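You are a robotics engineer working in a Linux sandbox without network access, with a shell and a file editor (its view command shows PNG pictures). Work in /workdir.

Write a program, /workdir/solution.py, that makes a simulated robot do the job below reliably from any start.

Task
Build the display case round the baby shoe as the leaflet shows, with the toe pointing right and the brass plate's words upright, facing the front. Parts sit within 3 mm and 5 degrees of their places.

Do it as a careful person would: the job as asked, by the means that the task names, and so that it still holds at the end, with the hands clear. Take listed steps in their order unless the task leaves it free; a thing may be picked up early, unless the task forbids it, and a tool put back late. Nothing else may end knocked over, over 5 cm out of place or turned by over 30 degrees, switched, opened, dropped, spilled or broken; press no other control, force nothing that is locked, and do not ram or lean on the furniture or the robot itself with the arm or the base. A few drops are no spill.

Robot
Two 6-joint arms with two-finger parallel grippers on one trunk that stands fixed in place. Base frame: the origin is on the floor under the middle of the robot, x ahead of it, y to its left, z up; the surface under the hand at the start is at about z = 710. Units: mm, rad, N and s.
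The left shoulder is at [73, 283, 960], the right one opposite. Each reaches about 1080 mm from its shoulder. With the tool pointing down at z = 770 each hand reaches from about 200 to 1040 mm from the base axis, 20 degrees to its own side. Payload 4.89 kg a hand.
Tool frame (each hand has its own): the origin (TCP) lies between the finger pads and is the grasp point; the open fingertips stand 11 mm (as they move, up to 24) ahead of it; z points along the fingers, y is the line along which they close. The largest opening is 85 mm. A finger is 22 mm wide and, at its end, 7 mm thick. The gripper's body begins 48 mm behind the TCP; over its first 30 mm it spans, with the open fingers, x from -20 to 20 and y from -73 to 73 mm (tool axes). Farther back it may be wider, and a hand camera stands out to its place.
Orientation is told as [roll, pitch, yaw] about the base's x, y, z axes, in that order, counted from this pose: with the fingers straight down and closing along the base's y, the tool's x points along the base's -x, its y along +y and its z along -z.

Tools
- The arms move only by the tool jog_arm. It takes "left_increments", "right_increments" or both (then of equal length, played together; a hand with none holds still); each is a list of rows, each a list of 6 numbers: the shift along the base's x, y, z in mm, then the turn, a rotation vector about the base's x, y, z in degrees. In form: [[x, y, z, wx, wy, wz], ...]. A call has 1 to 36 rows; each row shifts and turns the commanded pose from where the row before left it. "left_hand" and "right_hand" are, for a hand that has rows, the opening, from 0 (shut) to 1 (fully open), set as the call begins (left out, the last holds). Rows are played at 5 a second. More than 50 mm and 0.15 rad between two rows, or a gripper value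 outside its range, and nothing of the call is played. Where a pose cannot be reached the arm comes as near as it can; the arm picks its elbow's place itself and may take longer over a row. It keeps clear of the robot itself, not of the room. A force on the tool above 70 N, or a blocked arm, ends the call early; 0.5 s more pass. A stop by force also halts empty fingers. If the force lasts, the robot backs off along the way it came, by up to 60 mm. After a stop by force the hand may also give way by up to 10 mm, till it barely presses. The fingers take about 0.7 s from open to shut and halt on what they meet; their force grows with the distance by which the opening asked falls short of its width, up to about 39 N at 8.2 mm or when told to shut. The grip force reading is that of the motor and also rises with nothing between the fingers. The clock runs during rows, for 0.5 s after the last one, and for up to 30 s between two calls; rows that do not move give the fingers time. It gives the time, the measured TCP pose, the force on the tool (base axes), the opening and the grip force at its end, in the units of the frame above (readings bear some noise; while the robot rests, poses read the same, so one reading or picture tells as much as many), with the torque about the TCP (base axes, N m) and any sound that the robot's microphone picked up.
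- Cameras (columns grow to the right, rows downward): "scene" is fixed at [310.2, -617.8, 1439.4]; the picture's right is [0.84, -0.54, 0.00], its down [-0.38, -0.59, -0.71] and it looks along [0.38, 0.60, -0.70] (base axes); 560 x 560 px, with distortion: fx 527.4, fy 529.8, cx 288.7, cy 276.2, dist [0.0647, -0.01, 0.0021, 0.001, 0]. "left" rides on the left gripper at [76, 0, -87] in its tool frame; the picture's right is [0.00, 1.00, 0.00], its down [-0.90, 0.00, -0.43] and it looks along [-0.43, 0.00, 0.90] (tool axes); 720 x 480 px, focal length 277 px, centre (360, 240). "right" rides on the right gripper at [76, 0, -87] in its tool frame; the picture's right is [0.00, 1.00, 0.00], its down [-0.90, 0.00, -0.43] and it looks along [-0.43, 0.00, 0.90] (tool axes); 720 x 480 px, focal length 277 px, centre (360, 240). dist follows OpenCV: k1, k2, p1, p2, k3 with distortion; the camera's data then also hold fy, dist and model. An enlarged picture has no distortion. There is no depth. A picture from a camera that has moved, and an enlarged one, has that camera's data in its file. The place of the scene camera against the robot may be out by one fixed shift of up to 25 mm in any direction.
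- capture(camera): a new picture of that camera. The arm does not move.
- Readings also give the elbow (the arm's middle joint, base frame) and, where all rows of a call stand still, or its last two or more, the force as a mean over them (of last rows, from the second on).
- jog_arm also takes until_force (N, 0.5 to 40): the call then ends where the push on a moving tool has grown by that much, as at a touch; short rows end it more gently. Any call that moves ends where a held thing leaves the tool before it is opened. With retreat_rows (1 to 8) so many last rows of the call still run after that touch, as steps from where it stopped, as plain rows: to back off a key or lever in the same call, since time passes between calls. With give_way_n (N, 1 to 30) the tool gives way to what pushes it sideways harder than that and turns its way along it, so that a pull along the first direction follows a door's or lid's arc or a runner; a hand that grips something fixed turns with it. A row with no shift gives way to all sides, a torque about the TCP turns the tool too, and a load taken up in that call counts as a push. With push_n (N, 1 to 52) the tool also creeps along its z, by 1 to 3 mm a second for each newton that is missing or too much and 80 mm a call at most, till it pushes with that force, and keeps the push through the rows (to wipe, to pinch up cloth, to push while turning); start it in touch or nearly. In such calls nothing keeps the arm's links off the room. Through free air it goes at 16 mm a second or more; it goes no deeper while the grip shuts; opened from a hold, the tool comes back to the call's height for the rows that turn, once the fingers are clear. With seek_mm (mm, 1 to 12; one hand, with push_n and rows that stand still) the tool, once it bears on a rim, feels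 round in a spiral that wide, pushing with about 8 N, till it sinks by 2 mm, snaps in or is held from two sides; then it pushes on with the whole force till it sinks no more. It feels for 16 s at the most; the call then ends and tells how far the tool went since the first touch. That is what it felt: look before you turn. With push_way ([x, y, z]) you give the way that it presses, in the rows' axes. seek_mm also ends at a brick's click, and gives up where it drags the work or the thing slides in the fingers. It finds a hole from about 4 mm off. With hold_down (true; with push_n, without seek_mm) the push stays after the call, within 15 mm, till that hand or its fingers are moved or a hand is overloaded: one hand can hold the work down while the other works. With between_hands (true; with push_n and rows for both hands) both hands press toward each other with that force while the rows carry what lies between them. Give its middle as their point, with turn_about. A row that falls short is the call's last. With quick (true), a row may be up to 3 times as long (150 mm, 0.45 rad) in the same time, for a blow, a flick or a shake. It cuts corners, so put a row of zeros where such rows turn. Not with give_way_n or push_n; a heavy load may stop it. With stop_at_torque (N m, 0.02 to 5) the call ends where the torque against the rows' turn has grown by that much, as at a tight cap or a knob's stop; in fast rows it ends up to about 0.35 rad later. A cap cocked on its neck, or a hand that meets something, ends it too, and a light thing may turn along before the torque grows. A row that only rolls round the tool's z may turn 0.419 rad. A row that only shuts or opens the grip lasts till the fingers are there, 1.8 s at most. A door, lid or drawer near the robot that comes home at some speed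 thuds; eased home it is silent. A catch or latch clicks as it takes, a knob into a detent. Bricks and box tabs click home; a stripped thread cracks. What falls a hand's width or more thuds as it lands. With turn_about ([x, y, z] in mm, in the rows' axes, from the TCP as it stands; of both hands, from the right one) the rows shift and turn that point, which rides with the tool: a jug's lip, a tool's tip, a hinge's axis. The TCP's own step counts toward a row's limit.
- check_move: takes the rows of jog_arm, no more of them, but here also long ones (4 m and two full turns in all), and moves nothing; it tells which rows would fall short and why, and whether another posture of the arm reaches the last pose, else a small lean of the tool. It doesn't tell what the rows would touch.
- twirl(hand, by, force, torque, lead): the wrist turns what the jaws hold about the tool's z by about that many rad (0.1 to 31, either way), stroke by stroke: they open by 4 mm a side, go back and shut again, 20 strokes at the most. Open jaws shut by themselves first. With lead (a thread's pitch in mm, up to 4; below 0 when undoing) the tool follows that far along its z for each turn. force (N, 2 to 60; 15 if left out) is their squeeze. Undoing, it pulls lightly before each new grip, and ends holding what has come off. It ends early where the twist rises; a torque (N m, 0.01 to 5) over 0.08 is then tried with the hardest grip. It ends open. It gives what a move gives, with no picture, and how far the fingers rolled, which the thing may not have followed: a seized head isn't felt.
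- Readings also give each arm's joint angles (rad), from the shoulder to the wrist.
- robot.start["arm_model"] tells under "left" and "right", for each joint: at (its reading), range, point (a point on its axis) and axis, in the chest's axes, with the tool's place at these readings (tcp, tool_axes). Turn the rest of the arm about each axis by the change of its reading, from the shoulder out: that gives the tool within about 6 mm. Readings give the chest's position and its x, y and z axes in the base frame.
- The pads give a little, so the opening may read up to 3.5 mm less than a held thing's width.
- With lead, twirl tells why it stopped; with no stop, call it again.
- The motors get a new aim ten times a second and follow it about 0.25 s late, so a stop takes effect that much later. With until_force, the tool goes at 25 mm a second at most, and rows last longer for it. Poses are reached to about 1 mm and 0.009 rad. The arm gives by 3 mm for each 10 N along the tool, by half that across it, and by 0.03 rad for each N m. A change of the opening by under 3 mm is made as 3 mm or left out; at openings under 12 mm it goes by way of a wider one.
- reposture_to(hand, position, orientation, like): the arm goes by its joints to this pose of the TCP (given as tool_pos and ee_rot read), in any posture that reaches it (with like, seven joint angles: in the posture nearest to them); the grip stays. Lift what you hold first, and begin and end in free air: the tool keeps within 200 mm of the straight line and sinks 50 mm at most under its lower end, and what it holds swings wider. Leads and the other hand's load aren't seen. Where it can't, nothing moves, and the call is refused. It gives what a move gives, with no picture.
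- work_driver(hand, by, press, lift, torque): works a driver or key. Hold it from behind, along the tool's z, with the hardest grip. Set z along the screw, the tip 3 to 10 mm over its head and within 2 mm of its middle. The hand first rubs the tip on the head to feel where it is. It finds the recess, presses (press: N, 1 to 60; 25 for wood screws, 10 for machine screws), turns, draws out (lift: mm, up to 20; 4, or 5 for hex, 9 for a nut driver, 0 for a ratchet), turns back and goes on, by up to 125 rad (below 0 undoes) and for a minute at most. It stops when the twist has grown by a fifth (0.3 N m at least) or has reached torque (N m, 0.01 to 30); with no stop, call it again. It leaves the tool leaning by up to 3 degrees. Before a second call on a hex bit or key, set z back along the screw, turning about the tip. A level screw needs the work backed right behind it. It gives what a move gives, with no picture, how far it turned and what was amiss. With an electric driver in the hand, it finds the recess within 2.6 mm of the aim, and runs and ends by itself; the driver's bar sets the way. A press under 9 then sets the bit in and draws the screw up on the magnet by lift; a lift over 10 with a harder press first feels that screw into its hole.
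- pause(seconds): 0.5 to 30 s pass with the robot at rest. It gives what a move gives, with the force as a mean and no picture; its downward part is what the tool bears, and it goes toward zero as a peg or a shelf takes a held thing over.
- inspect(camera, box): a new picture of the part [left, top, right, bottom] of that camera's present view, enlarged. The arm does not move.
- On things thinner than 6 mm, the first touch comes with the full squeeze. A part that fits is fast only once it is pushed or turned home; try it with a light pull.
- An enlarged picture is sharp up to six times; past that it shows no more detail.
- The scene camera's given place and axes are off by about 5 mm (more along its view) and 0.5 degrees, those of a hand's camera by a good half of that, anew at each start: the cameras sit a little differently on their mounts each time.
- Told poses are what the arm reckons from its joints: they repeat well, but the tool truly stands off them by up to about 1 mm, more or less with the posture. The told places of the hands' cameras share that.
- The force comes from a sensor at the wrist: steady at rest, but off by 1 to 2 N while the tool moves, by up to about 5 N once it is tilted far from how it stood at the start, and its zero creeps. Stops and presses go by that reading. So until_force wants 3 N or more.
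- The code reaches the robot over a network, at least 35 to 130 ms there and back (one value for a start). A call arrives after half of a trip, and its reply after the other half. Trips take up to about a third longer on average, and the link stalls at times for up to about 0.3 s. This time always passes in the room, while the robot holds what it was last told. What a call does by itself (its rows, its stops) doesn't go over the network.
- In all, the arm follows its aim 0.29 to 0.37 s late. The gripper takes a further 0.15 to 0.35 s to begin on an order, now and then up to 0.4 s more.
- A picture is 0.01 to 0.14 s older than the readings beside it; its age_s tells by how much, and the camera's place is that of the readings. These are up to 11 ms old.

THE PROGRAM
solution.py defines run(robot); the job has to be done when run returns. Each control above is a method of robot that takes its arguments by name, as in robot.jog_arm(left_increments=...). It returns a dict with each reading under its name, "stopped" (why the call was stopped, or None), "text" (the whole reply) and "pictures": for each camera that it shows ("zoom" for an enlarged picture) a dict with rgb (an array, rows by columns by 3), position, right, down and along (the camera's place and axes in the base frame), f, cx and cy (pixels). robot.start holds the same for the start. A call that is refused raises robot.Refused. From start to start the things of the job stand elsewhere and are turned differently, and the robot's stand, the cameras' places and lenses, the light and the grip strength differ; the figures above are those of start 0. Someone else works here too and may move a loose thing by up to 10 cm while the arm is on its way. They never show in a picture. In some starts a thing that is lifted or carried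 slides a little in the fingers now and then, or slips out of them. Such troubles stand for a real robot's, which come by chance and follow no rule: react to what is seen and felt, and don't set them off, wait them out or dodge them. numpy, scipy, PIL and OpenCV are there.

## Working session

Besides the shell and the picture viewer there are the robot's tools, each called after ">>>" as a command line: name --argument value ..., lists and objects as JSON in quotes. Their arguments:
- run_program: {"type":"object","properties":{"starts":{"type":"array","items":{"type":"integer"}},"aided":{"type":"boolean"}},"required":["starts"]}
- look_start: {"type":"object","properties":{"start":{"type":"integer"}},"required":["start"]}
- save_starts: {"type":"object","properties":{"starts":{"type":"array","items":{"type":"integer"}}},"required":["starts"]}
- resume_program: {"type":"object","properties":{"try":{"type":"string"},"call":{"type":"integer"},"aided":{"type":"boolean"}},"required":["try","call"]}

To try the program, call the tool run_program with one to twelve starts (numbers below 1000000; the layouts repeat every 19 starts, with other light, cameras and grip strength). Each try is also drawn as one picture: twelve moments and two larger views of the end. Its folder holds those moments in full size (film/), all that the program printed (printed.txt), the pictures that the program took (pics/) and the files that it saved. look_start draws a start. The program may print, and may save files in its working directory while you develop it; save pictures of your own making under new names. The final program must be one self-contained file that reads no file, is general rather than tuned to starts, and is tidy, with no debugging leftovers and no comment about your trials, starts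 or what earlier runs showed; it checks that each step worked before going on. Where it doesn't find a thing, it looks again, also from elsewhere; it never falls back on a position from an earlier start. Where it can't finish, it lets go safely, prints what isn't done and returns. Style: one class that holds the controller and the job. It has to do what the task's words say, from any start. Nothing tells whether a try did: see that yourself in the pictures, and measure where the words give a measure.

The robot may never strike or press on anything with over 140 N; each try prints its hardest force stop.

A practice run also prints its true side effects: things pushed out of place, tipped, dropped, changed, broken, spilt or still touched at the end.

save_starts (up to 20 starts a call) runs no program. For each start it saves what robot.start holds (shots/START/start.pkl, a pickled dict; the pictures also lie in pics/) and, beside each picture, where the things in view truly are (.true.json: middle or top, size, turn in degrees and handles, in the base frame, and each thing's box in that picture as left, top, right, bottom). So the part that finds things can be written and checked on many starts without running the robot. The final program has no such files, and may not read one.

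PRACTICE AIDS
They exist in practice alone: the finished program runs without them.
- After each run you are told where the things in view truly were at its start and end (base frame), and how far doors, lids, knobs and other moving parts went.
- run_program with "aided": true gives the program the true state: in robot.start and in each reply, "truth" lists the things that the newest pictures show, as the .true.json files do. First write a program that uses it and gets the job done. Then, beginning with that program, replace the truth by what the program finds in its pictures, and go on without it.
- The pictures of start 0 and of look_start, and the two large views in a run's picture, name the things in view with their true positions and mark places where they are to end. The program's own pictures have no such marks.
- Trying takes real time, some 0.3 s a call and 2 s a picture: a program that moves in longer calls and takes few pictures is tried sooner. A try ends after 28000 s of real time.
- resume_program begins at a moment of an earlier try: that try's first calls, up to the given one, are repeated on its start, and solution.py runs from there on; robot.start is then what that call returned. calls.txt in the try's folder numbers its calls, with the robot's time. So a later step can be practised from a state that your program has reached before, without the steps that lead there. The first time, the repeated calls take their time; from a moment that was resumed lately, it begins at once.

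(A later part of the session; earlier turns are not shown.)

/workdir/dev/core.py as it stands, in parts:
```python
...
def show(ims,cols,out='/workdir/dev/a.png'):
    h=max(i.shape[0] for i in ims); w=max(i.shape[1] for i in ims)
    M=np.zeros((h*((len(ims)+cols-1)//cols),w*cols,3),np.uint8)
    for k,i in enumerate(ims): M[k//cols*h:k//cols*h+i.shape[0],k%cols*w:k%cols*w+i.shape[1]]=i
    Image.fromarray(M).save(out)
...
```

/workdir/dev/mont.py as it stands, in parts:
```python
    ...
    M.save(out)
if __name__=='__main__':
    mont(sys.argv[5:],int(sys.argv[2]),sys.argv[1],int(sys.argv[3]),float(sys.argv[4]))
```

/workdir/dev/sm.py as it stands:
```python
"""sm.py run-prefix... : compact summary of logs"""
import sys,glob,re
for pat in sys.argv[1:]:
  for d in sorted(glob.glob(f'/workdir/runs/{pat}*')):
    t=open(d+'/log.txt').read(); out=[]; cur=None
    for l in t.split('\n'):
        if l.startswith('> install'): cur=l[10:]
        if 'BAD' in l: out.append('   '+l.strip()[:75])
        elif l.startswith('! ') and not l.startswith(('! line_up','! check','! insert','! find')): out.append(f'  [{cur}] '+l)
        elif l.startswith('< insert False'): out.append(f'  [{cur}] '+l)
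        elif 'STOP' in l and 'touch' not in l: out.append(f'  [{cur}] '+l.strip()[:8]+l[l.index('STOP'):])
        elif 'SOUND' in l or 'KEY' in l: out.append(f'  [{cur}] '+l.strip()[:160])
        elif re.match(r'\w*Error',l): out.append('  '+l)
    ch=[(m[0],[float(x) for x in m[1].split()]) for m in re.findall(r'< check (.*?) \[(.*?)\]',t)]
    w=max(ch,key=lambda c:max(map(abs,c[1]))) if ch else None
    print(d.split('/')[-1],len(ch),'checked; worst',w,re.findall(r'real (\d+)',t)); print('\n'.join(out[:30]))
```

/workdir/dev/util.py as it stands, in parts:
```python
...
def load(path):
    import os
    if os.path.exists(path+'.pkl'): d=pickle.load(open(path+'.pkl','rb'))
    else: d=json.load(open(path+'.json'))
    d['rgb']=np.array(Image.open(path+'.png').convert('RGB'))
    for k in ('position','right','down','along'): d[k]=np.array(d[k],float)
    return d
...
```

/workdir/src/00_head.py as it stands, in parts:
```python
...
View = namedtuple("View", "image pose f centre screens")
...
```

>>> run_program --starts '[1,2,3,4,5,6,7,9,10,11,13,14]' --aided true

```text
start 1: the program ran to its end; ended at 430 s after 228 calls; force stops 0; side effects: none; picture: runs/018_start1/film.png
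truly, at the start (base frame, mm): stone plinth middle [906.0, 45.0, 727.0], turned -94.0 degrees; felt pad middle [717.0, 284.0, 727.0], turned -84.0 degrees; baby shoe middle [789.0, -157.0, 743.0], turned 26.0 degrees; corner post middle [774.0, 416.0, 768.0], turned -84.0 degrees; corner post middle [780.0, 356.0, 768.0], turned -84.0 degrees; corner post middle [786.0, 297.0, 768.0], turned -84.0 degrees; corner post middle [793.0, 237.0, 768.0], turned -84.0 degrees; back panel middle [945.0, 364.0, 767.0], turned -84.0 degrees; long pane middle [896.0, 359.0, 767.0], turned -84.0 degrees; short pane middle [842.0, 393.0, 767.0], turned -84.0 degrees; short pane middle [854.0, 274.0, 767.0], turned -84.0 degrees; case lid middle [940.0, -225.0, 741.0], turned -85.0 degrees; brass plate middle [752.0, -311.0, 734.0], turned -85.0 degrees; pane board middle [823.0, 331.0, 722.0], turned -84.0 degrees; black tin lid middle [890.0, 535.0, 727.0], turned -71.0 degrees; black polish tin middle [890.0, 535.0, 719.0], turned -71.0 degrees
truly, at the end (base frame, mm): stone plinth middle [811.0, 53.0, 727.0], turned -93.0 degrees; felt pad middle [819.0, 52.0, 743.0], turned -94.0 degrees; baby shoe middle [790.0, -87.0, 735.0], turned -2.0 degrees; corner post middle [711.0, 178.0, 719.0], turned -49.0 degrees; corner post middle [780.0, 206.0, 736.0], turned -93.0 degrees; corner post middle [809.0, 213.0, 735.0], turned -93.0 degrees; corner post middle [816.0, 150.0, 784.0], turned -88.0 degrees; back panel middle [945.0, 364.0, 767.0], turned -84.0 degrees; long pane middle [896.0, 359.0, 767.0], turned -84.0 degrees; short pane middle [842.0, 393.0, 767.0], turned -84.0 degrees; short pane middle [854.0, 274.0, 767.0], turned -84.0 degrees; case lid middle [940.0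, -225.0, 741.0], turned -85.0 degrees; brass plate middle [708.0, -76.0, 711.0], turned -90.0 degrees; pane board middle [823.0, 331.0, 722.0], turned -84.0 degrees; sticker middle [1084.0, 167.0, 710.0], turned -74.0 degrees; left desk drawer middle [760.0, 374.0, 615.0], slid to 0.0 (shut 0.0, open 260.0)
truly, parts that move: right desk drawer slides from 0 (shut) to 260 (open) mm: 0 at the start, 0 to 0 on the way, 0 at the end; left desk drawer slides from 0 (shut) to 260 (open) mm: 0 at the start, 0 to 0 on the way, 0 at the end

start 2: the program ran to its end; ended at 408 s after 218 calls; force stops 0; side effects: none; picture: runs/018_start2/film.png
truly, at the start (base frame, mm): stone plinth middle [747.0, -111.0, 727.0], turned -97.0 degrees; felt pad middle [573.0, 152.0, 727.0], turned -89.0 degrees; baby shoe middle [639.0, -362.0, 743.0], turned -67.0 degrees; corner post middle [641.0, 277.0, 768.0], turned -89.0 degrees; corner post middle [642.0, 217.0, 768.0], turned -89.0 degrees; corner post middle [643.0, 157.0, 768.0], turned -89.0 degrees; corner post middle [643.0, 97.0, 768.0], turned -89.0 degrees; back panel middle [807.0, 209.0, 767.0], turned -89.0 degrees; long pane middle [757.0, 209.0, 767.0], turned -89.0 degrees; short pane middle [707.0, 248.0, 767.0], turned -89.0 degrees; short pane middle [708.0, 128.0, 767.0], turned -89.0 degrees; case lid middle [769.0, -371.0, 741.0], turned -89.0 degrees; brass plate middle [575.0, -443.0, 734.0], turned -89.0 degrees; pane board middle [682.0, 188.0, 722.0], turned -89.0 degrees; black tin lid middle [781.0, 402.0, 727.0], turned -93.0 degrees; black polish tin middle [781.0, 402.0, 719.0], turned -93.0 degrees
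truly, at the end (base frame, mm): stone plinth middle [747.0, -111.0, 727.0], turned -97.0 degrees; felt pad middle [756.0, -111.0, 743.0], turned -97.0 degrees; baby shoe middle [696.0, -226.0, 767.0], turned -101.0 degrees; corner post middle [678.0, 135.0, 768.0], turned -92.0 degrees; corner post middle [624.0, -103.0, 719.0], turned 173.0 degrees; corner post middle [824.0, -35.0, 787.0], turned -98.0 degrees; corner post middle [794.0, -206.0, 784.0], turned -97.0 degrees; back panel middle [807.0, 209.0, 767.0], turned -89.0 degrees; long pane middle [757.0, 209.0, 767.0], turned -89.0 degrees; short pane middle [707.0, 248.0, 767.0], turned -89.0 degrees; short pane middle [708.0, 128.0, 767.0], turned -89.0 degrees; case lid middle [773.0, -370.0, 741.0], turned -89.0 degrees; brass plate middle [585.0, -322.0, 719.0], turned -83.0 degrees; pane board middle [682.0, 188.0, 722.0], turned -89.0 degrees; sticker middle [927.0, 1.0, 710.0], turned -80.0 degrees; left desk drawer middle [623.0, 237.0, 615.0], slid to 0.0 (shut 0.0, open 260.0)
truly, parts that move: right desk drawer slides from 0 (shut) to 260 (open) mm: 0 at the start, 0 to 0 on the way, 0 at the end; left desk drawer slides from 0 (shut) to 260 (open) mm: 0 at the start, 0 to 0 on the way, 0 at the end

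start 3: the program ran to its end; ended at 701 s after 358 calls; force stops 0; side effects: none; picture: runs/018_start3/film.png
truly, at the start (base frame, mm): stone plinth middle [828.0, -59.0, 727.0], turned -92.0 degrees; felt pad middle [703.0, 191.0, 727.0], turned -92.0 degrees; baby shoe middle [701.0, -241.0, 743.0], turned -161.0 degrees; corner post middle [778.0, 313.0, 768.0], turned -92.0 degrees; corner post middle [776.0, 254.0, 768.0], turned -92.0 degrees; corner post middle [773.0, 194.0, 768.0], turned -92.0 degrees; corner post middle [771.0, 134.0, 768.0], turned -92.0 degrees; back panel middle [940.0, 237.0, 767.0], turned -92.0 degrees; long pane middle [890.0, 239.0, 767.0], turned -92.0 degrees; short pane middle [842.0, 281.0, 767.0], turned -92.0 degrees; short pane middle [837.0, 161.0, 767.0], turned -92.0 degrees; case lid middle [855.0, -336.0, 741.0], turned -94.0 degrees; brass plate middle [656.0, -393.0, 734.0], turned -94.0 degrees; case lid board middle [775.0, -331.0, 722.0], turned -94.0 degrees; pane board middle [815.0, 222.0, 722.0], turned -92.0 degrees; right desk drawer middle [737.0, -225.0, 615.0], slid to 0.0 (shut 0.0, open 260.0)
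truly, at the end (base frame, mm): stone plinth middle [801.0, -59.0, 727.0], turned -92.0 degrees; felt pad middle [808.0, -59.0, 743.0], turned 88.0 degrees; baby shoe middle [808.0, -59.0, 777.0], turned -93.0 degrees; corner post middle [762.0, 31.0, 784.0], turned -92.0 degrees; corner post middle [756.0, -140.0, 785.0], turned -92.0 degrees; corner post middle [862.0, 27.0, 784.0], turned -92.0 degrees; corner post middle [856.0, -144.0, 785.0], turned -92.0 degrees; back panel middle [970.0, 185.0, 727.0], turned -96.0 degrees; long pane middle [871.0, 199.0, 767.0], turned -92.0 degrees; short pane middle [800.0, 140.0, 730.0], turned -23.0 degrees; short pane middle [913.0, -86.0, 725.0], turned -2.0 degrees; case lid middle [830.0, -102.0, 839.0], turned -92.0 degrees; brass plate middle [731.0, -55.0, 750.0], turned -92.0 degrees; case lid board middle [778.0, -331.0, 722.0], turned -94.0 degrees; right desk drawer middle [737.0, -225.0, 615.0], slid to 0.0 (shut 0.0, open 260.0); sticker middle [1048.0, 22.0, 710.0], turned -83.0 degrees
truly, parts that move: right desk drawer slides from 0 (shut) to 260 (open) mm: 0 at the start, 0 to 0 on the way, 0 at the end; left desk drawer slides from 0 (shut) to 260 (open) mm: 0 at the start, 0 to 0 on the way, 0 at the end

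start 4: the program ran to its end; ended at 666 s after 353 calls; force stops 0; side effects: none; picture: runs/018_start4/film.png
truly, at the start (base frame, mm): stone plinth middle [756.0, -40.0, 727.0], turned -88.0 degrees; felt pad middle [601.0, 213.0, 727.0], turned -88.0 degrees; baby shoe middle [635.0, -277.0, 743.0], turned -2.0 degrees; corner post middle [668.0, 340.0, 768.0], turned -88.0 degrees; corner post middle [669.0, 280.0, 768.0], turned -88.0 degrees; corner post middle [671.0, 220.0, 768.0], turned -88.0 degrees; corner post middle [673.0, 160.0, 768.0], turned -88.0 degrees; back panel middle [835.0, 275.0, 767.0], turned -88.0 degrees; long pane middle [785.0, 273.0, 767.0], turned -88.0 degrees; short pane middle [734.0, 312.0, 767.0], turned -88.0 degrees; short pane middle [737.0, 192.0, 767.0], turned -88.0 degrees; case lid middle [789.0, -294.0, 741.0], turned -83.0 degrees; brass plate middle [604.0, -388.0, 734.0], turned -83.0 degrees; case lid board middle [710.0, -304.0, 722.0], turned -83.0 degrees; pane board middle [710.0, 251.0, 722.0], turned -88.0 degrees; display case leaflet middle [1034.0, -227.0, 843.0], turned -95.0 degrees
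truly, at the end (base frame, mm): stone plinth middle [756.0, -40.0, 727.0], turned -88.0 degrees; felt pad middle [763.0, -41.0, 743.0], turned -88.0 degrees; baby shoe middle [763.0, -41.0, 777.0], turned -88.0 degrees; corner post middle [705.0, 47.0, 785.0], turned -88.0 degrees; corner post middle [711.0, -129.0, 785.0], turned -88.0 degrees; corner post middle [850.0, 106.0, 725.0], turned -166.0 degrees; corner post middle [819.0, -126.0, 784.0], turned -88.0 degrees; back panel middle [904.0, 57.0, 712.0], turned -103.0 degrees; long pane middle [708.0, -41.0, 783.0], turned -88.0 degrees; short pane middle [738.0, 302.0, 767.0], turned -88.0 degrees; short pane middle [750.0, 87.0, 748.0], turned 2.0 degrees; case lid middle [810.0, -21.0, 809.0], turned -100.0 degrees; brass plate middle [686.0, -43.0, 750.0], turned -88.0 degrees; pane board middle [710.0, 251.0, 722.0], turned -88.0 degrees; sticker middle [958.0, 68.0, 710.0], turned -79.0 degrees; case lid board middle [716.0, -302.0, 722.0], turned -82.0 degrees
truly, parts that move: right desk drawer slides from 0 (shut) to 260 (open) mm: 0 at the start, 0 to 0 on the way, 0 at the end; left desk drawer slides from 0 (shut) to 260 (open) mm: 0 at the start, 0 to 0 on the way, 0 at the end

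start 5: the program ran to its end; ended at 658 s after 332 calls; force stops 0; side effects: none; picture: runs/018_start5/film.png
truly, at the start (base frame, mm): stone plinth middle [817.0, -20.0, 727.0], turned -85.0 degrees; felt pad middle [668.0, 240.0, 727.0], turned -92.0 degrees; baby shoe middle [705.0, -254.0, 743.0], turned -66.0 degrees; corner post middle [742.0, 363.0, 768.0], turned -92.0 degrees; corner post middle [740.0, 303.0, 768.0], turned -92.0 degrees; corner post middle [738.0, 243.0, 768.0], turned -92.0 degrees; corner post middle [736.0, 183.0, 768.0], turned -92.0 degrees; back panel middle [905.0, 287.0, 767.0], turned -92.0 degrees; long pane middle [855.0, 289.0, 767.0], turned -92.0 degrees; short pane middle [806.0, 331.0, 767.0], turned -92.0 degrees; short pane middle [802.0, 211.0, 767.0], turned -92.0 degrees; case lid middle [834.0, -291.0, 741.0], turned -90.0 degrees; brass plate middle [639.0, -361.0, 734.0], turned -90.0 degrees; case lid board middle [754.0, -291.0, 722.0], turned -90.0 degrees; pane board middle [779.0, 271.0, 722.0], turned -92.0 degrees; left desk drawer middle [723.0, 323.0, 615.0], slid to 0.0 (shut 0.0, open 260.0)
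truly, at the end (base frame, mm): stone plinth middle [810.0, -21.0, 727.0], turned -85.0 degrees; felt pad middle [818.0, -20.0, 743.0], turned -85.0 degrees; baby shoe middle [819.0, -20.0, 777.0], turned -85.0 degrees; corner post middle [760.0, 63.0, 784.0], turned -85.0 degrees; corner post middle [776.0, -104.0, 785.0], turned -85.0 degrees; corner post middle [860.0, 71.0, 784.0], turned -85.0 degrees; corner post middle [874.0, -97.0, 785.0], turned -85.0 degrees; back panel middle [925.0, 183.0, 726.0], turned -86.0 degrees; long pane middle [827.0, 267.0, 772.0], turned -92.0 degrees; short pane middle [802.0, 331.0, 767.0], turned -92.0 degrees; short pane middle [798.0, 211.0, 767.0], turned -92.0 degrees; case lid middle [827.0, -152.0, 802.0], turned -87.0 degrees; brass plate middle [741.0, -27.0, 750.0], turned -85.0 degrees; case lid board middle [763.0, -290.0, 722.0], turned -90.0 degrees; display case leaflet middle [1066.0, -197.0, 843.0], turned -102.0 degrees; right desk drawer middle [706.0, -176.0, 615.0], slid to 0.0 (shut 0.0, open 260.0)
truly, parts that move: left desk drawer slides from 0 (shut) to 260 (open) mm: 0 at the start, 0 to 0 on the way, 0 at the end; right desk drawer slides from 0 (shut) to 260 (open) mm: 0 at the start, 0 to 0 on the way, 0 at the end

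start 6: the program ran to its end; ended at 724 s after 378 calls; force stops 0; side effects: none; picture: runs/018_start6/film.png
truly, at the start (base frame, mm): stone plinth middle [735.0, -106.0, 727.0], turned -89.0 degrees; felt pad middle [597.0, 138.0, 727.0], turned -89.0 degrees; baby shoe middle [653.0, -327.0, 743.0], turned -50.0 degrees; corner post middle [665.0, 264.0, 768.0], turned -89.0 degrees; corner post middle [666.0, 204.0, 768.0], turned -89.0 degrees; corner post middle [667.0, 144.0, 768.0], turned -89.0 degrees; corner post middle [668.0, 84.0, 768.0], turned -89.0 degrees; back panel middle [831.0, 196.0, 767.0], turned -89.0 degrees; long pane middle [781.0, 195.0, 767.0], turned -89.0 degrees; short pane middle [731.0, 234.0, 767.0], turned -89.0 degrees; short pane middle [732.0, 114.0, 767.0], turned -89.0 degrees; case lid middle [789.0, -392.0, 741.0], turned -89.0 degrees; brass plate middle [596.0, -465.0, 734.0], turned -89.0 degrees; case lid board middle [709.0, -393.0, 722.0], turned -89.0 degrees; black tin lid middle [792.0, 362.0, 727.0], turned -92.0 degrees; black polish tin middle [792.0, 362.0, 719.0], turned -92.0 degrees
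truly, at the end (base frame, mm): stone plinth middle [735.0, -106.0, 727.0], turned -89.0 degrees; felt pad middle [743.0, -106.0, 743.0], turned -89.0 degrees; baby shoe middle [741.0, -104.0, 777.0], turned -85.0 degrees; corner post middle [686.0, -19.0, 785.0], turned -89.0 degrees; corner post middle [689.0, -195.0, 785.0], turned -89.0 degrees; corner post middle [828.0, 42.0, 725.0], turned -89.0 degrees; corner post middle [788.0, -200.0, 786.0], turned -89.0 degrees; back panel middle [759.0, 83.0, 739.0], turned -79.0 degrees; long pane middle [687.0, -107.0, 783.0], turned -89.0 degrees; short pane middle [690.0, 101.0, 729.0], turned 4.0 degrees; short pane middle [662.0, 22.0, 743.0], turned -89.0 degrees; case lid middle [790.0, -51.0, 782.0], turned -67.0 degrees; brass plate middle [665.0, -106.0, 750.0], turned -89.0 degrees; sticker middle [951.0, -13.0, 710.0], turned -80.0 degrees; pane board middle [707.0, 174.0, 722.0], turned -89.0 degrees; yellow toothbrush middle [994.0, 103.0, 718.0], turned 21.0 degrees
truly, parts that move: right desk drawer slides from 0 (shut) to 260 (open) mm: 0 at the start, 0 to 0 on the way, 0 at the end; left desk drawer slides from 0 (shut) to 260 (open) mm: 0 at the start, 0 to 0 on the way, 0 at the end

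start 7: the program ran to its end; ended at 772 s after 401 calls; force stops 0; side effects: none; picture: runs/018_start7/film.png
truly, at the start (base frame, mm): stone plinth middle [826.0, 116.0, 727.0], turned -91.0 degrees; felt pad middle [639.0, 359.0, 727.0], turned -84.0 degrees; baby shoe middle [735.0, -113.0, 743.0], turned 121.0 degrees; corner post middle [696.0, 491.0, 768.0], turned -84.0 degrees; corner post middle [702.0, 431.0, 768.0], turned -84.0 degrees; corner post middle [708.0, 371.0, 768.0], turned -84.0 degrees; corner post middle [714.0, 312.0, 768.0], turned -84.0 degrees; back panel middle [867.0, 437.0, 767.0], turned -84.0 degrees; long pane middle [817.0, 432.0, 767.0], turned -84.0 degrees; short pane middle [764.0, 467.0, 767.0], turned -84.0 degrees; short pane middle [776.0, 348.0, 767.0], turned -84.0 degrees; case lid middle [879.0, -144.0, 741.0], turned -84.0 degrees; brass plate middle [692.0, -233.0, 734.0], turned -84.0 degrees; pane board middle [745.0, 405.0, 722.0], turned -84.0 degrees; case lid board middle [800.0, -152.0, 722.0], turned -84.0 degrees; left desk drawer middle [682.0, 449.0, 615.0], slid to 0.0 (shut 0.0, open 260.0)
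truly, at the end (base frame, mm): stone plinth middle [770.0, 152.0, 727.0], turned -81.0 degrees; felt pad middle [778.0, 153.0, 743.0], turned -81.0 degrees; baby shoe middle [777.0, -7.0, 730.0], turned -147.0 degrees; corner post middle [715.0, 233.0, 784.0], turned -81.0 degrees; corner post middle [742.0, 59.0, 784.0], turned -81.0 degrees; corner post middle [729.0, 310.0, 735.0], turned -77.0 degrees; corner post middle [895.0, 56.0, 720.0], turned 26.0 degrees; back panel middle [790.0, 169.0, 757.0], turned -79.0 degrees; long pane middle [728.0, 147.0, 783.0], turned -81.0 degrees; short pane middle [755.0, 493.0, 767.0], turned -84.0 degrees; short pane middle [825.0, 316.0, 729.0], turned -68.0 degrees; case lid middle [884.0, 139.0, 754.0], turned -102.0 degrees; brass plate middle [701.0, 142.0, 750.0], turned -81.0 degrees; case lid board middle [802.0, -152.0, 722.0], turned -84.0 degrees; right desk drawer middle [731.0, -48.0, 615.0], slid to 0.0 (shut 0.0, open 260.0); display case leaflet middle [1126.0, -50.0, 843.0], turned -83.0 degrees
truly, parts that move: left desk drawer slides from 0 (shut) to 260 (open) mm: 0 at the start, 0 to 0 on the way, 0 at the end; right desk drawer slides from 0 (shut) to 260 (open) mm: 0 at the start, 0 to 0 on the way, 0 at the end

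start 9: the program ran to its end; ended at 478 s after 264 calls; force stops 0; side effects: none; picture: runs/018_start9/film.png
truly, at the start (base frame, mm): stone plinth middle [874.0, 16.0, 727.0], turned -86.0 degrees; felt pad middle [714.0, 280.0, 727.0], turned -88.0 degrees; baby shoe middle [748.0, -194.0, 743.0], turned 39.0 degrees; corner post middle [781.0, 407.0, 768.0], turned -88.0 degrees; corner post middle [782.0, 347.0, 768.0], turned -88.0 degrees; corner post middle [784.0, 287.0, 768.0], turned -88.0 degrees; corner post middle [786.0, 227.0, 768.0], turned -88.0 degrees; back panel middle [948.0, 342.0, 767.0], turned -88.0 degrees; long pane middle [898.0, 340.0, 767.0], turned -88.0 degrees; short pane middle [847.0, 379.0, 767.0], turned -88.0 degrees; short pane middle [850.0, 259.0, 767.0], turned -88.0 degrees; case lid middle [915.0, -248.0, 741.0], turned -85.0 degrees; brass plate middle [727.0, -335.0, 734.0], turned -85.0 degrees; case lid board middle [836.0, -255.0, 722.0], turned -85.0 degrees; pane board middle [823.0, 318.0, 722.0], turned -88.0 degrees; right desk drawer middle [778.0, -133.0, 615.0], slid to 0.0 (shut 0.0, open 260.0)
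truly, at the end (base frame, mm): stone plinth middle [897.0, 9.0, 727.0], turned -87.0 degrees; felt pad middle [717.0, 276.0, 727.0], turned -89.0 degrees; baby shoe middle [877.0, -26.0, 764.0], turned -60.0 degrees; corner post middle [785.0, 263.0, 727.0], turned 149.0 degrees; corner post middle [790.0, 158.0, 723.0], turned 92.0 degrees; corner post middle [843.0, 194.0, 726.0], turned -88.0 degrees; corner post middle [909.0, 43.0, 748.0], turned -85.0 degrees; back panel middle [948.0, 342.0, 767.0], turned -88.0 degrees; long pane middle [898.0, 340.0, 767.0], turned -88.0 degrees; short pane middle [847.0, 379.0, 767.0], turned -88.0 degrees; short pane middle [850.0, 259.0, 767.0], turned -88.0 degrees; case lid middle [918.0, -247.0, 741.0], turned -85.0 degrees; brass plate middle [732.0, -102.0, 711.0], turned -32.0 degrees; pane board middle [823.0, 318.0, 722.0], turned -88.0 degrees; black tin lid middle [895.0, 515.0, 727.0], turned -87.0 degrees; left desk drawer middle [763.0, 367.0, 615.0], slid to 0.0 (shut 0.0, open 260.0)
truly, parts that move: right desk drawer slides from 0 (shut) to 260 (open) mm: 0 at the start, 0 to 0 on the way, 0 at the end; left desk drawer slides from 0 (shut) to 260 (open) mm: 0 at the start, 0 to 0 on the way, 0 at the end

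start 10: the program ran to its end; ended at 515 s after 264 calls; force stops 0; side effects: none; picture: runs/018_start10/film.png
truly, at the start (base frame, mm): stone plinth middle [777.0, -108.0, 727.0], turned -95.0 degrees; felt pad middle [639.0, 169.0, 727.0], turned -96.0 degrees; baby shoe middle [622.0, -269.0, 743.0], turned -88.0 degrees; corner post middle [721.0, 286.0, 768.0], turned -96.0 degrees; corner post middle [715.0, 226.0, 768.0], turned -96.0 degrees; corner post middle [709.0, 167.0, 768.0], turned -96.0 degrees; corner post middle [703.0, 107.0, 768.0], turned -96.0 degrees; back panel middle [878.0, 200.0, 767.0], turned -96.0 degrees; long pane middle [828.0, 205.0, 767.0], turned -96.0 degrees; short pane middle [782.0, 250.0, 767.0], turned -96.0 degrees; short pane middle [770.0, 130.0, 767.0], turned -96.0 degrees; case lid middle [775.0, -373.0, 741.0], turned -96.0 degrees; brass plate middle [573.0, -423.0, 734.0], turned -96.0 degrees; case lid board middle [695.0, -365.0, 722.0], turned -96.0 degrees; pane board middle [752.0, 192.0, 722.0], turned -96.0 degrees; black tin lid middle [855.0, 375.0, 727.0], turned -97.0 degrees
truly, at the end (base frame, mm): stone plinth middle [761.0, -108.0, 727.0], turned -94.0 degrees; felt pad middle [769.0, -109.0, 743.0], turned 86.0 degrees; baby shoe middle [747.0, -230.0, 759.0], turned -154.0 degrees; corner post middle [765.0, 46.0, 719.0], turned -104.0 degrees; corner post middle [709.0, 96.0, 727.0], turned 101.0 degrees; corner post middle [825.0, -24.0, 784.0], turned -94.0 degrees; corner post middle [812.0, -200.0, 784.0], turned -94.0 degrees; back panel middle [878.0, 200.0, 767.0], turned -96.0 degrees; long pane middle [828.0, 205.0, 767.0], turned -96.0 degrees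; short pane middle [782.0, 250.0, 767.0], turned -96.0 degrees; short pane middle [774.0, 130.0, 767.0], turned -96.0 degrees; case lid middle [777.0, -372.0, 741.0], turned -96.0 degrees; brass plate middle [691.0, -103.0, 750.0], turned -95.0 degrees; pane board middle [752.0, 192.0, 722.0], turned -96.0 degrees; yellow toothbrush middle [1029.0, 90.0, 718.0], turned 15.0 degrees; left desk drawer middle [698.0, 248.0, 615.0], slid to 0.0 (shut 0.0, open 260.0)
truly, parts that move: right desk drawer slides from 0 (shut) to 260 (open) mm: 0 at the start, 0 to 0 on the way, 0 at the end; left desk drawer slides from 0 (shut) to 260 (open) mm: 0 at the start, 0 to 0 on the way, 0 at the end

start 11: the program ran to its end; ended at 430 s after 231 calls; force stops 0; side effects: none; picture: runs/018_start11/film.png
truly, at the start (base frame, mm): stone plinth middle [783.0, 3.0, 727.0], turned -93.0 degrees; felt pad middle [662.0, 255.0, 727.0], turned -93.0 degrees; baby shoe middle [680.0, -196.0, 743.0], turned -65.0 degrees; corner post middle [738.0, 376.0, 768.0], turned -93.0 degrees; corner post middle [735.0, 316.0, 768.0], turned -93.0 degrees; corner post middle [732.0, 257.0, 768.0], turned -93.0 degrees; corner post middle [729.0, 197.0, 768.0], turned -93.0 degrees; back panel middle [899.0, 298.0, 767.0], turned -93.0 degrees; long pane middle [849.0, 300.0, 767.0], turned -93.0 degrees; short pane middle [801.0, 343.0, 767.0], turned -93.0 degrees; short pane middle [795.0, 223.0, 767.0], turned -93.0 degrees; case lid middle [810.0, -268.0, 741.0], turned -88.0 degrees; brass plate middle [617.0, -344.0, 734.0], turned -88.0 degrees; case lid board middle [730.0, -271.0, 722.0], turned -88.0 degrees; right desk drawer middle [691.0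, -162.0, 615.0], slid to 0.0 (shut 0.0, open 260.0); pane board middle [773.0, 284.0, 722.0], turned -93.0 degrees
truly, at the end (base frame, mm): stone plinth middle [783.0, 3.0, 727.0], turned -93.0 degrees; felt pad middle [792.0, 3.0, 743.0], turned -93.0 degrees; baby shoe middle [763.0, -70.0, 776.0], turned -104.0 degrees; corner post middle [761.0, 187.0, 727.0], turned -167.0 degrees; corner post middle [697.0, 118.0, 719.0], turned 180.0 degrees; corner post middle [728.0, 170.0, 727.0], turned 93.0 degrees; corner post middle [808.0, -14.0, 761.0], turned 172.0 degrees; back panel middle [899.0, 298.0, 767.0], turned -93.0 degrees; long pane middle [849.0, 300.0, 767.0], turned -93.0 degrees; short pane middle [801.0, 343.0, 767.0], turned -93.0 degrees; short pane middle [795.0, 223.0, 767.0], turned -93.0 degrees; case lid middle [825.0, -264.0, 741.0], turned -87.0 degrees; brass plate middle [724.0, -126.0, 711.0], turned -8.0 degrees; pane board middle [773.0, 284.0, 722.0], turned -93.0 degrees; left desk drawer middle [717.0, 337.0, 615.0], slid to 0.0 (shut 0.0, open 260.0); black tin lid middle [862.0, 480.0, 727.0], turned -92.0 degrees
truly, parts that move: right desk drawer slides from 0 (shut) to 260 (open) mm: 0 at the start, 0 to 0 on the way, 0 at the end; left desk drawer slides from 0 (shut) to 260 (open) mm: 0 at the start, 0 to 0 on the way, 0 at the end

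start 13: the program ran to its end; ended at 476 s after 248 calls; force stops 0; side effects: none; picture: runs/018_start13/film.png
truly, at the start (base frame, mm): stone plinth middle [832.0, -152.0, 727.0], turned -92.0 degrees; felt pad middle [706.0, 98.0, 727.0], turned -92.0 degrees; baby shoe middle [718.0, -377.0, 743.0], turned 115.0 degrees; corner post middle [781.0, 220.0, 768.0], turned -92.0 degrees; corner post middle [779.0, 160.0, 768.0], turned -92.0 degrees; corner post middle [777.0, 100.0, 768.0], turned -92.0 degrees; corner post middle [774.0, 40.0, 768.0], turned -92.0 degrees; back panel middle [943.0, 144.0, 767.0], turned -92.0 degrees; long pane middle [893.0, 146.0, 767.0], turned -92.0 degrees; short pane middle [845.0, 188.0, 767.0], turned -92.0 degrees; short pane middle [840.0, 68.0, 767.0], turned -92.0 degrees; case lid middle [859.0, -422.0, 741.0], turned -90.0 degrees; brass plate middle [664.0, -492.0, 734.0], turned -90.0 degrees; pane board middle [818.0, 129.0, 722.0], turned -92.0 degrees; case lid board middle [779.0, -422.0, 722.0], turned -90.0 degrees; left desk drawer middle [761.0, 181.0, 615.0], slid to 0.0 (shut 0.0, open 260.0)
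truly, at the end (base frame, mm): stone plinth middle [715.0, -148.0, 727.0], turned -92.0 degrees; felt pad middle [723.0, -149.0, 743.0], turned -92.0 degrees; baby shoe middle [721.0, -176.0, 777.0], turned -105.0 degrees; corner post middle [702.0, 4.0, 736.0], turned -1.0 degrees; corner post middle [726.0, 39.0, 727.0], turned -69.0 degrees; corner post middle [776.0, -62.0, 784.0], turned -92.0 degrees; corner post middle [770.0, -238.0, 784.0], turned -92.0 degrees; back panel middle [943.0, 144.0, 767.0], turned -92.0 degrees; long pane middle [893.0, 146.0, 767.0], turned -92.0 degrees; short pane middle [845.0, 188.0, 767.0], turned -92.0 degrees; short pane middle [840.0, 68.0, 767.0], turned -92.0 degrees; case lid middle [858.0, -421.0, 741.0], turned -90.0 degrees; brass plate middle [663.0, -441.0, 734.0], turned -89.0 degrees; pane board middle [818.0, 129.0, 722.0], turned -92.0 degrees; left desk drawer middle [761.0, 181.0, 615.0], slid to 0.0 (shut 0.0, open 260.0); sticker middle [1052.0, -71.0, 710.0], turned -83.0 degrees
truly, parts that move: left desk drawer slides from 0 (shut) to 260 (open) mm: 0 at the start, 0 to 0 on the way, 0 at the end; right desk drawer slides from 0 (shut) to 260 (open) mm: 0 at the start, 0 to 0 on the way, 0 at the end

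start 14: the program ran to its end; ended at 695 s after 354 calls; force stops 0; side effects: none; picture: runs/018_start14/film.png
truly, at the start (base frame, mm): stone plinth middle [785.0, 44.0, 727.0], turned -96.0 degrees; felt pad middle [610.0, 301.0, 727.0], turned -88.0 degrees; baby shoe middle [676.0, -177.0, 743.0], turned 117.0 degrees; corner post middle [675.0, 428.0, 768.0], turned -88.0 degrees; corner post middle [677.0, 369.0, 768.0], turned -88.0 degrees; corner post middle [679.0, 309.0, 768.0], turned -88.0 degrees; corner post middle [682.0, 249.0, 768.0], turned -88.0 degrees; back panel middle [843.0, 364.0, 767.0], turned -88.0 degrees; long pane middle [793.0, 362.0, 767.0], turned -88.0 degrees; short pane middle [741.0, 401.0, 767.0], turned -88.0 degrees; short pane middle [745.0, 281.0, 767.0], turned -88.0 degrees; case lid middle [818.0, -217.0, 741.0], turned -88.0 degrees; brass plate middle [625.0, -294.0, 734.0], turned -88.0 degrees; pane board middle [718.0, 340.0, 722.0], turned -88.0 degrees; case lid board middle [738.0, -220.0, 722.0], turned -88.0 degrees; black tin lid middle [778.0, 523.0, 727.0], turned -96.0 degrees
truly, at the end (base frame, mm): stone plinth middle [785.0, 44.0, 727.0], turned -96.0 degrees; felt pad middle [793.0, 43.0, 743.0], turned -96.0 degrees; baby shoe middle [792.0, 44.0, 777.0], turned -96.0 degrees; corner post middle [753.0, 137.0, 784.0], turned -96.0 degrees; corner post middle [736.0, -44.0, 785.0], turned -97.0 degrees; corner post middle [858.0, 126.0, 785.0], turned -96.0 degrees; corner post middle [836.0, -56.0, 785.0], turned -97.0 degrees; back panel middle [859.0, 197.0, 782.0], turned -100.0 degrees; long pane middle [802.0, 230.0, 735.0], turned -97.0 degrees; short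 pane middle [787.0, 196.0, 786.0], turned -26.0 degrees; short pane middle [705.0, 263.0, 730.0], turned 27.0 degrees; case lid middle [809.0, -68.0, 847.0], turned -93.0 degrees; brass plate middle [716.0, 52.0, 750.0], turned -96.0 degrees; case lid board middle [740.0, -219.0, 722.0], turned -88.0 degrees; right desk drawer middle [675.0, -112.0, 615.0], slid to 0.0 (shut 0.0, open 260.0); display case leaflet middle [1060.0, -129.0, 843.0], turned -99.0 degrees
truly, parts that move: right desk drawer slides from 0 (shut) to 260 (open) mm: 0 at the start, 0 to 0 on the way, 0 at the end; left desk drawer slides from 0 (shut) to 260 (open) mm: 0 at the start, 0 to 0 on the way, 0 at the end
```

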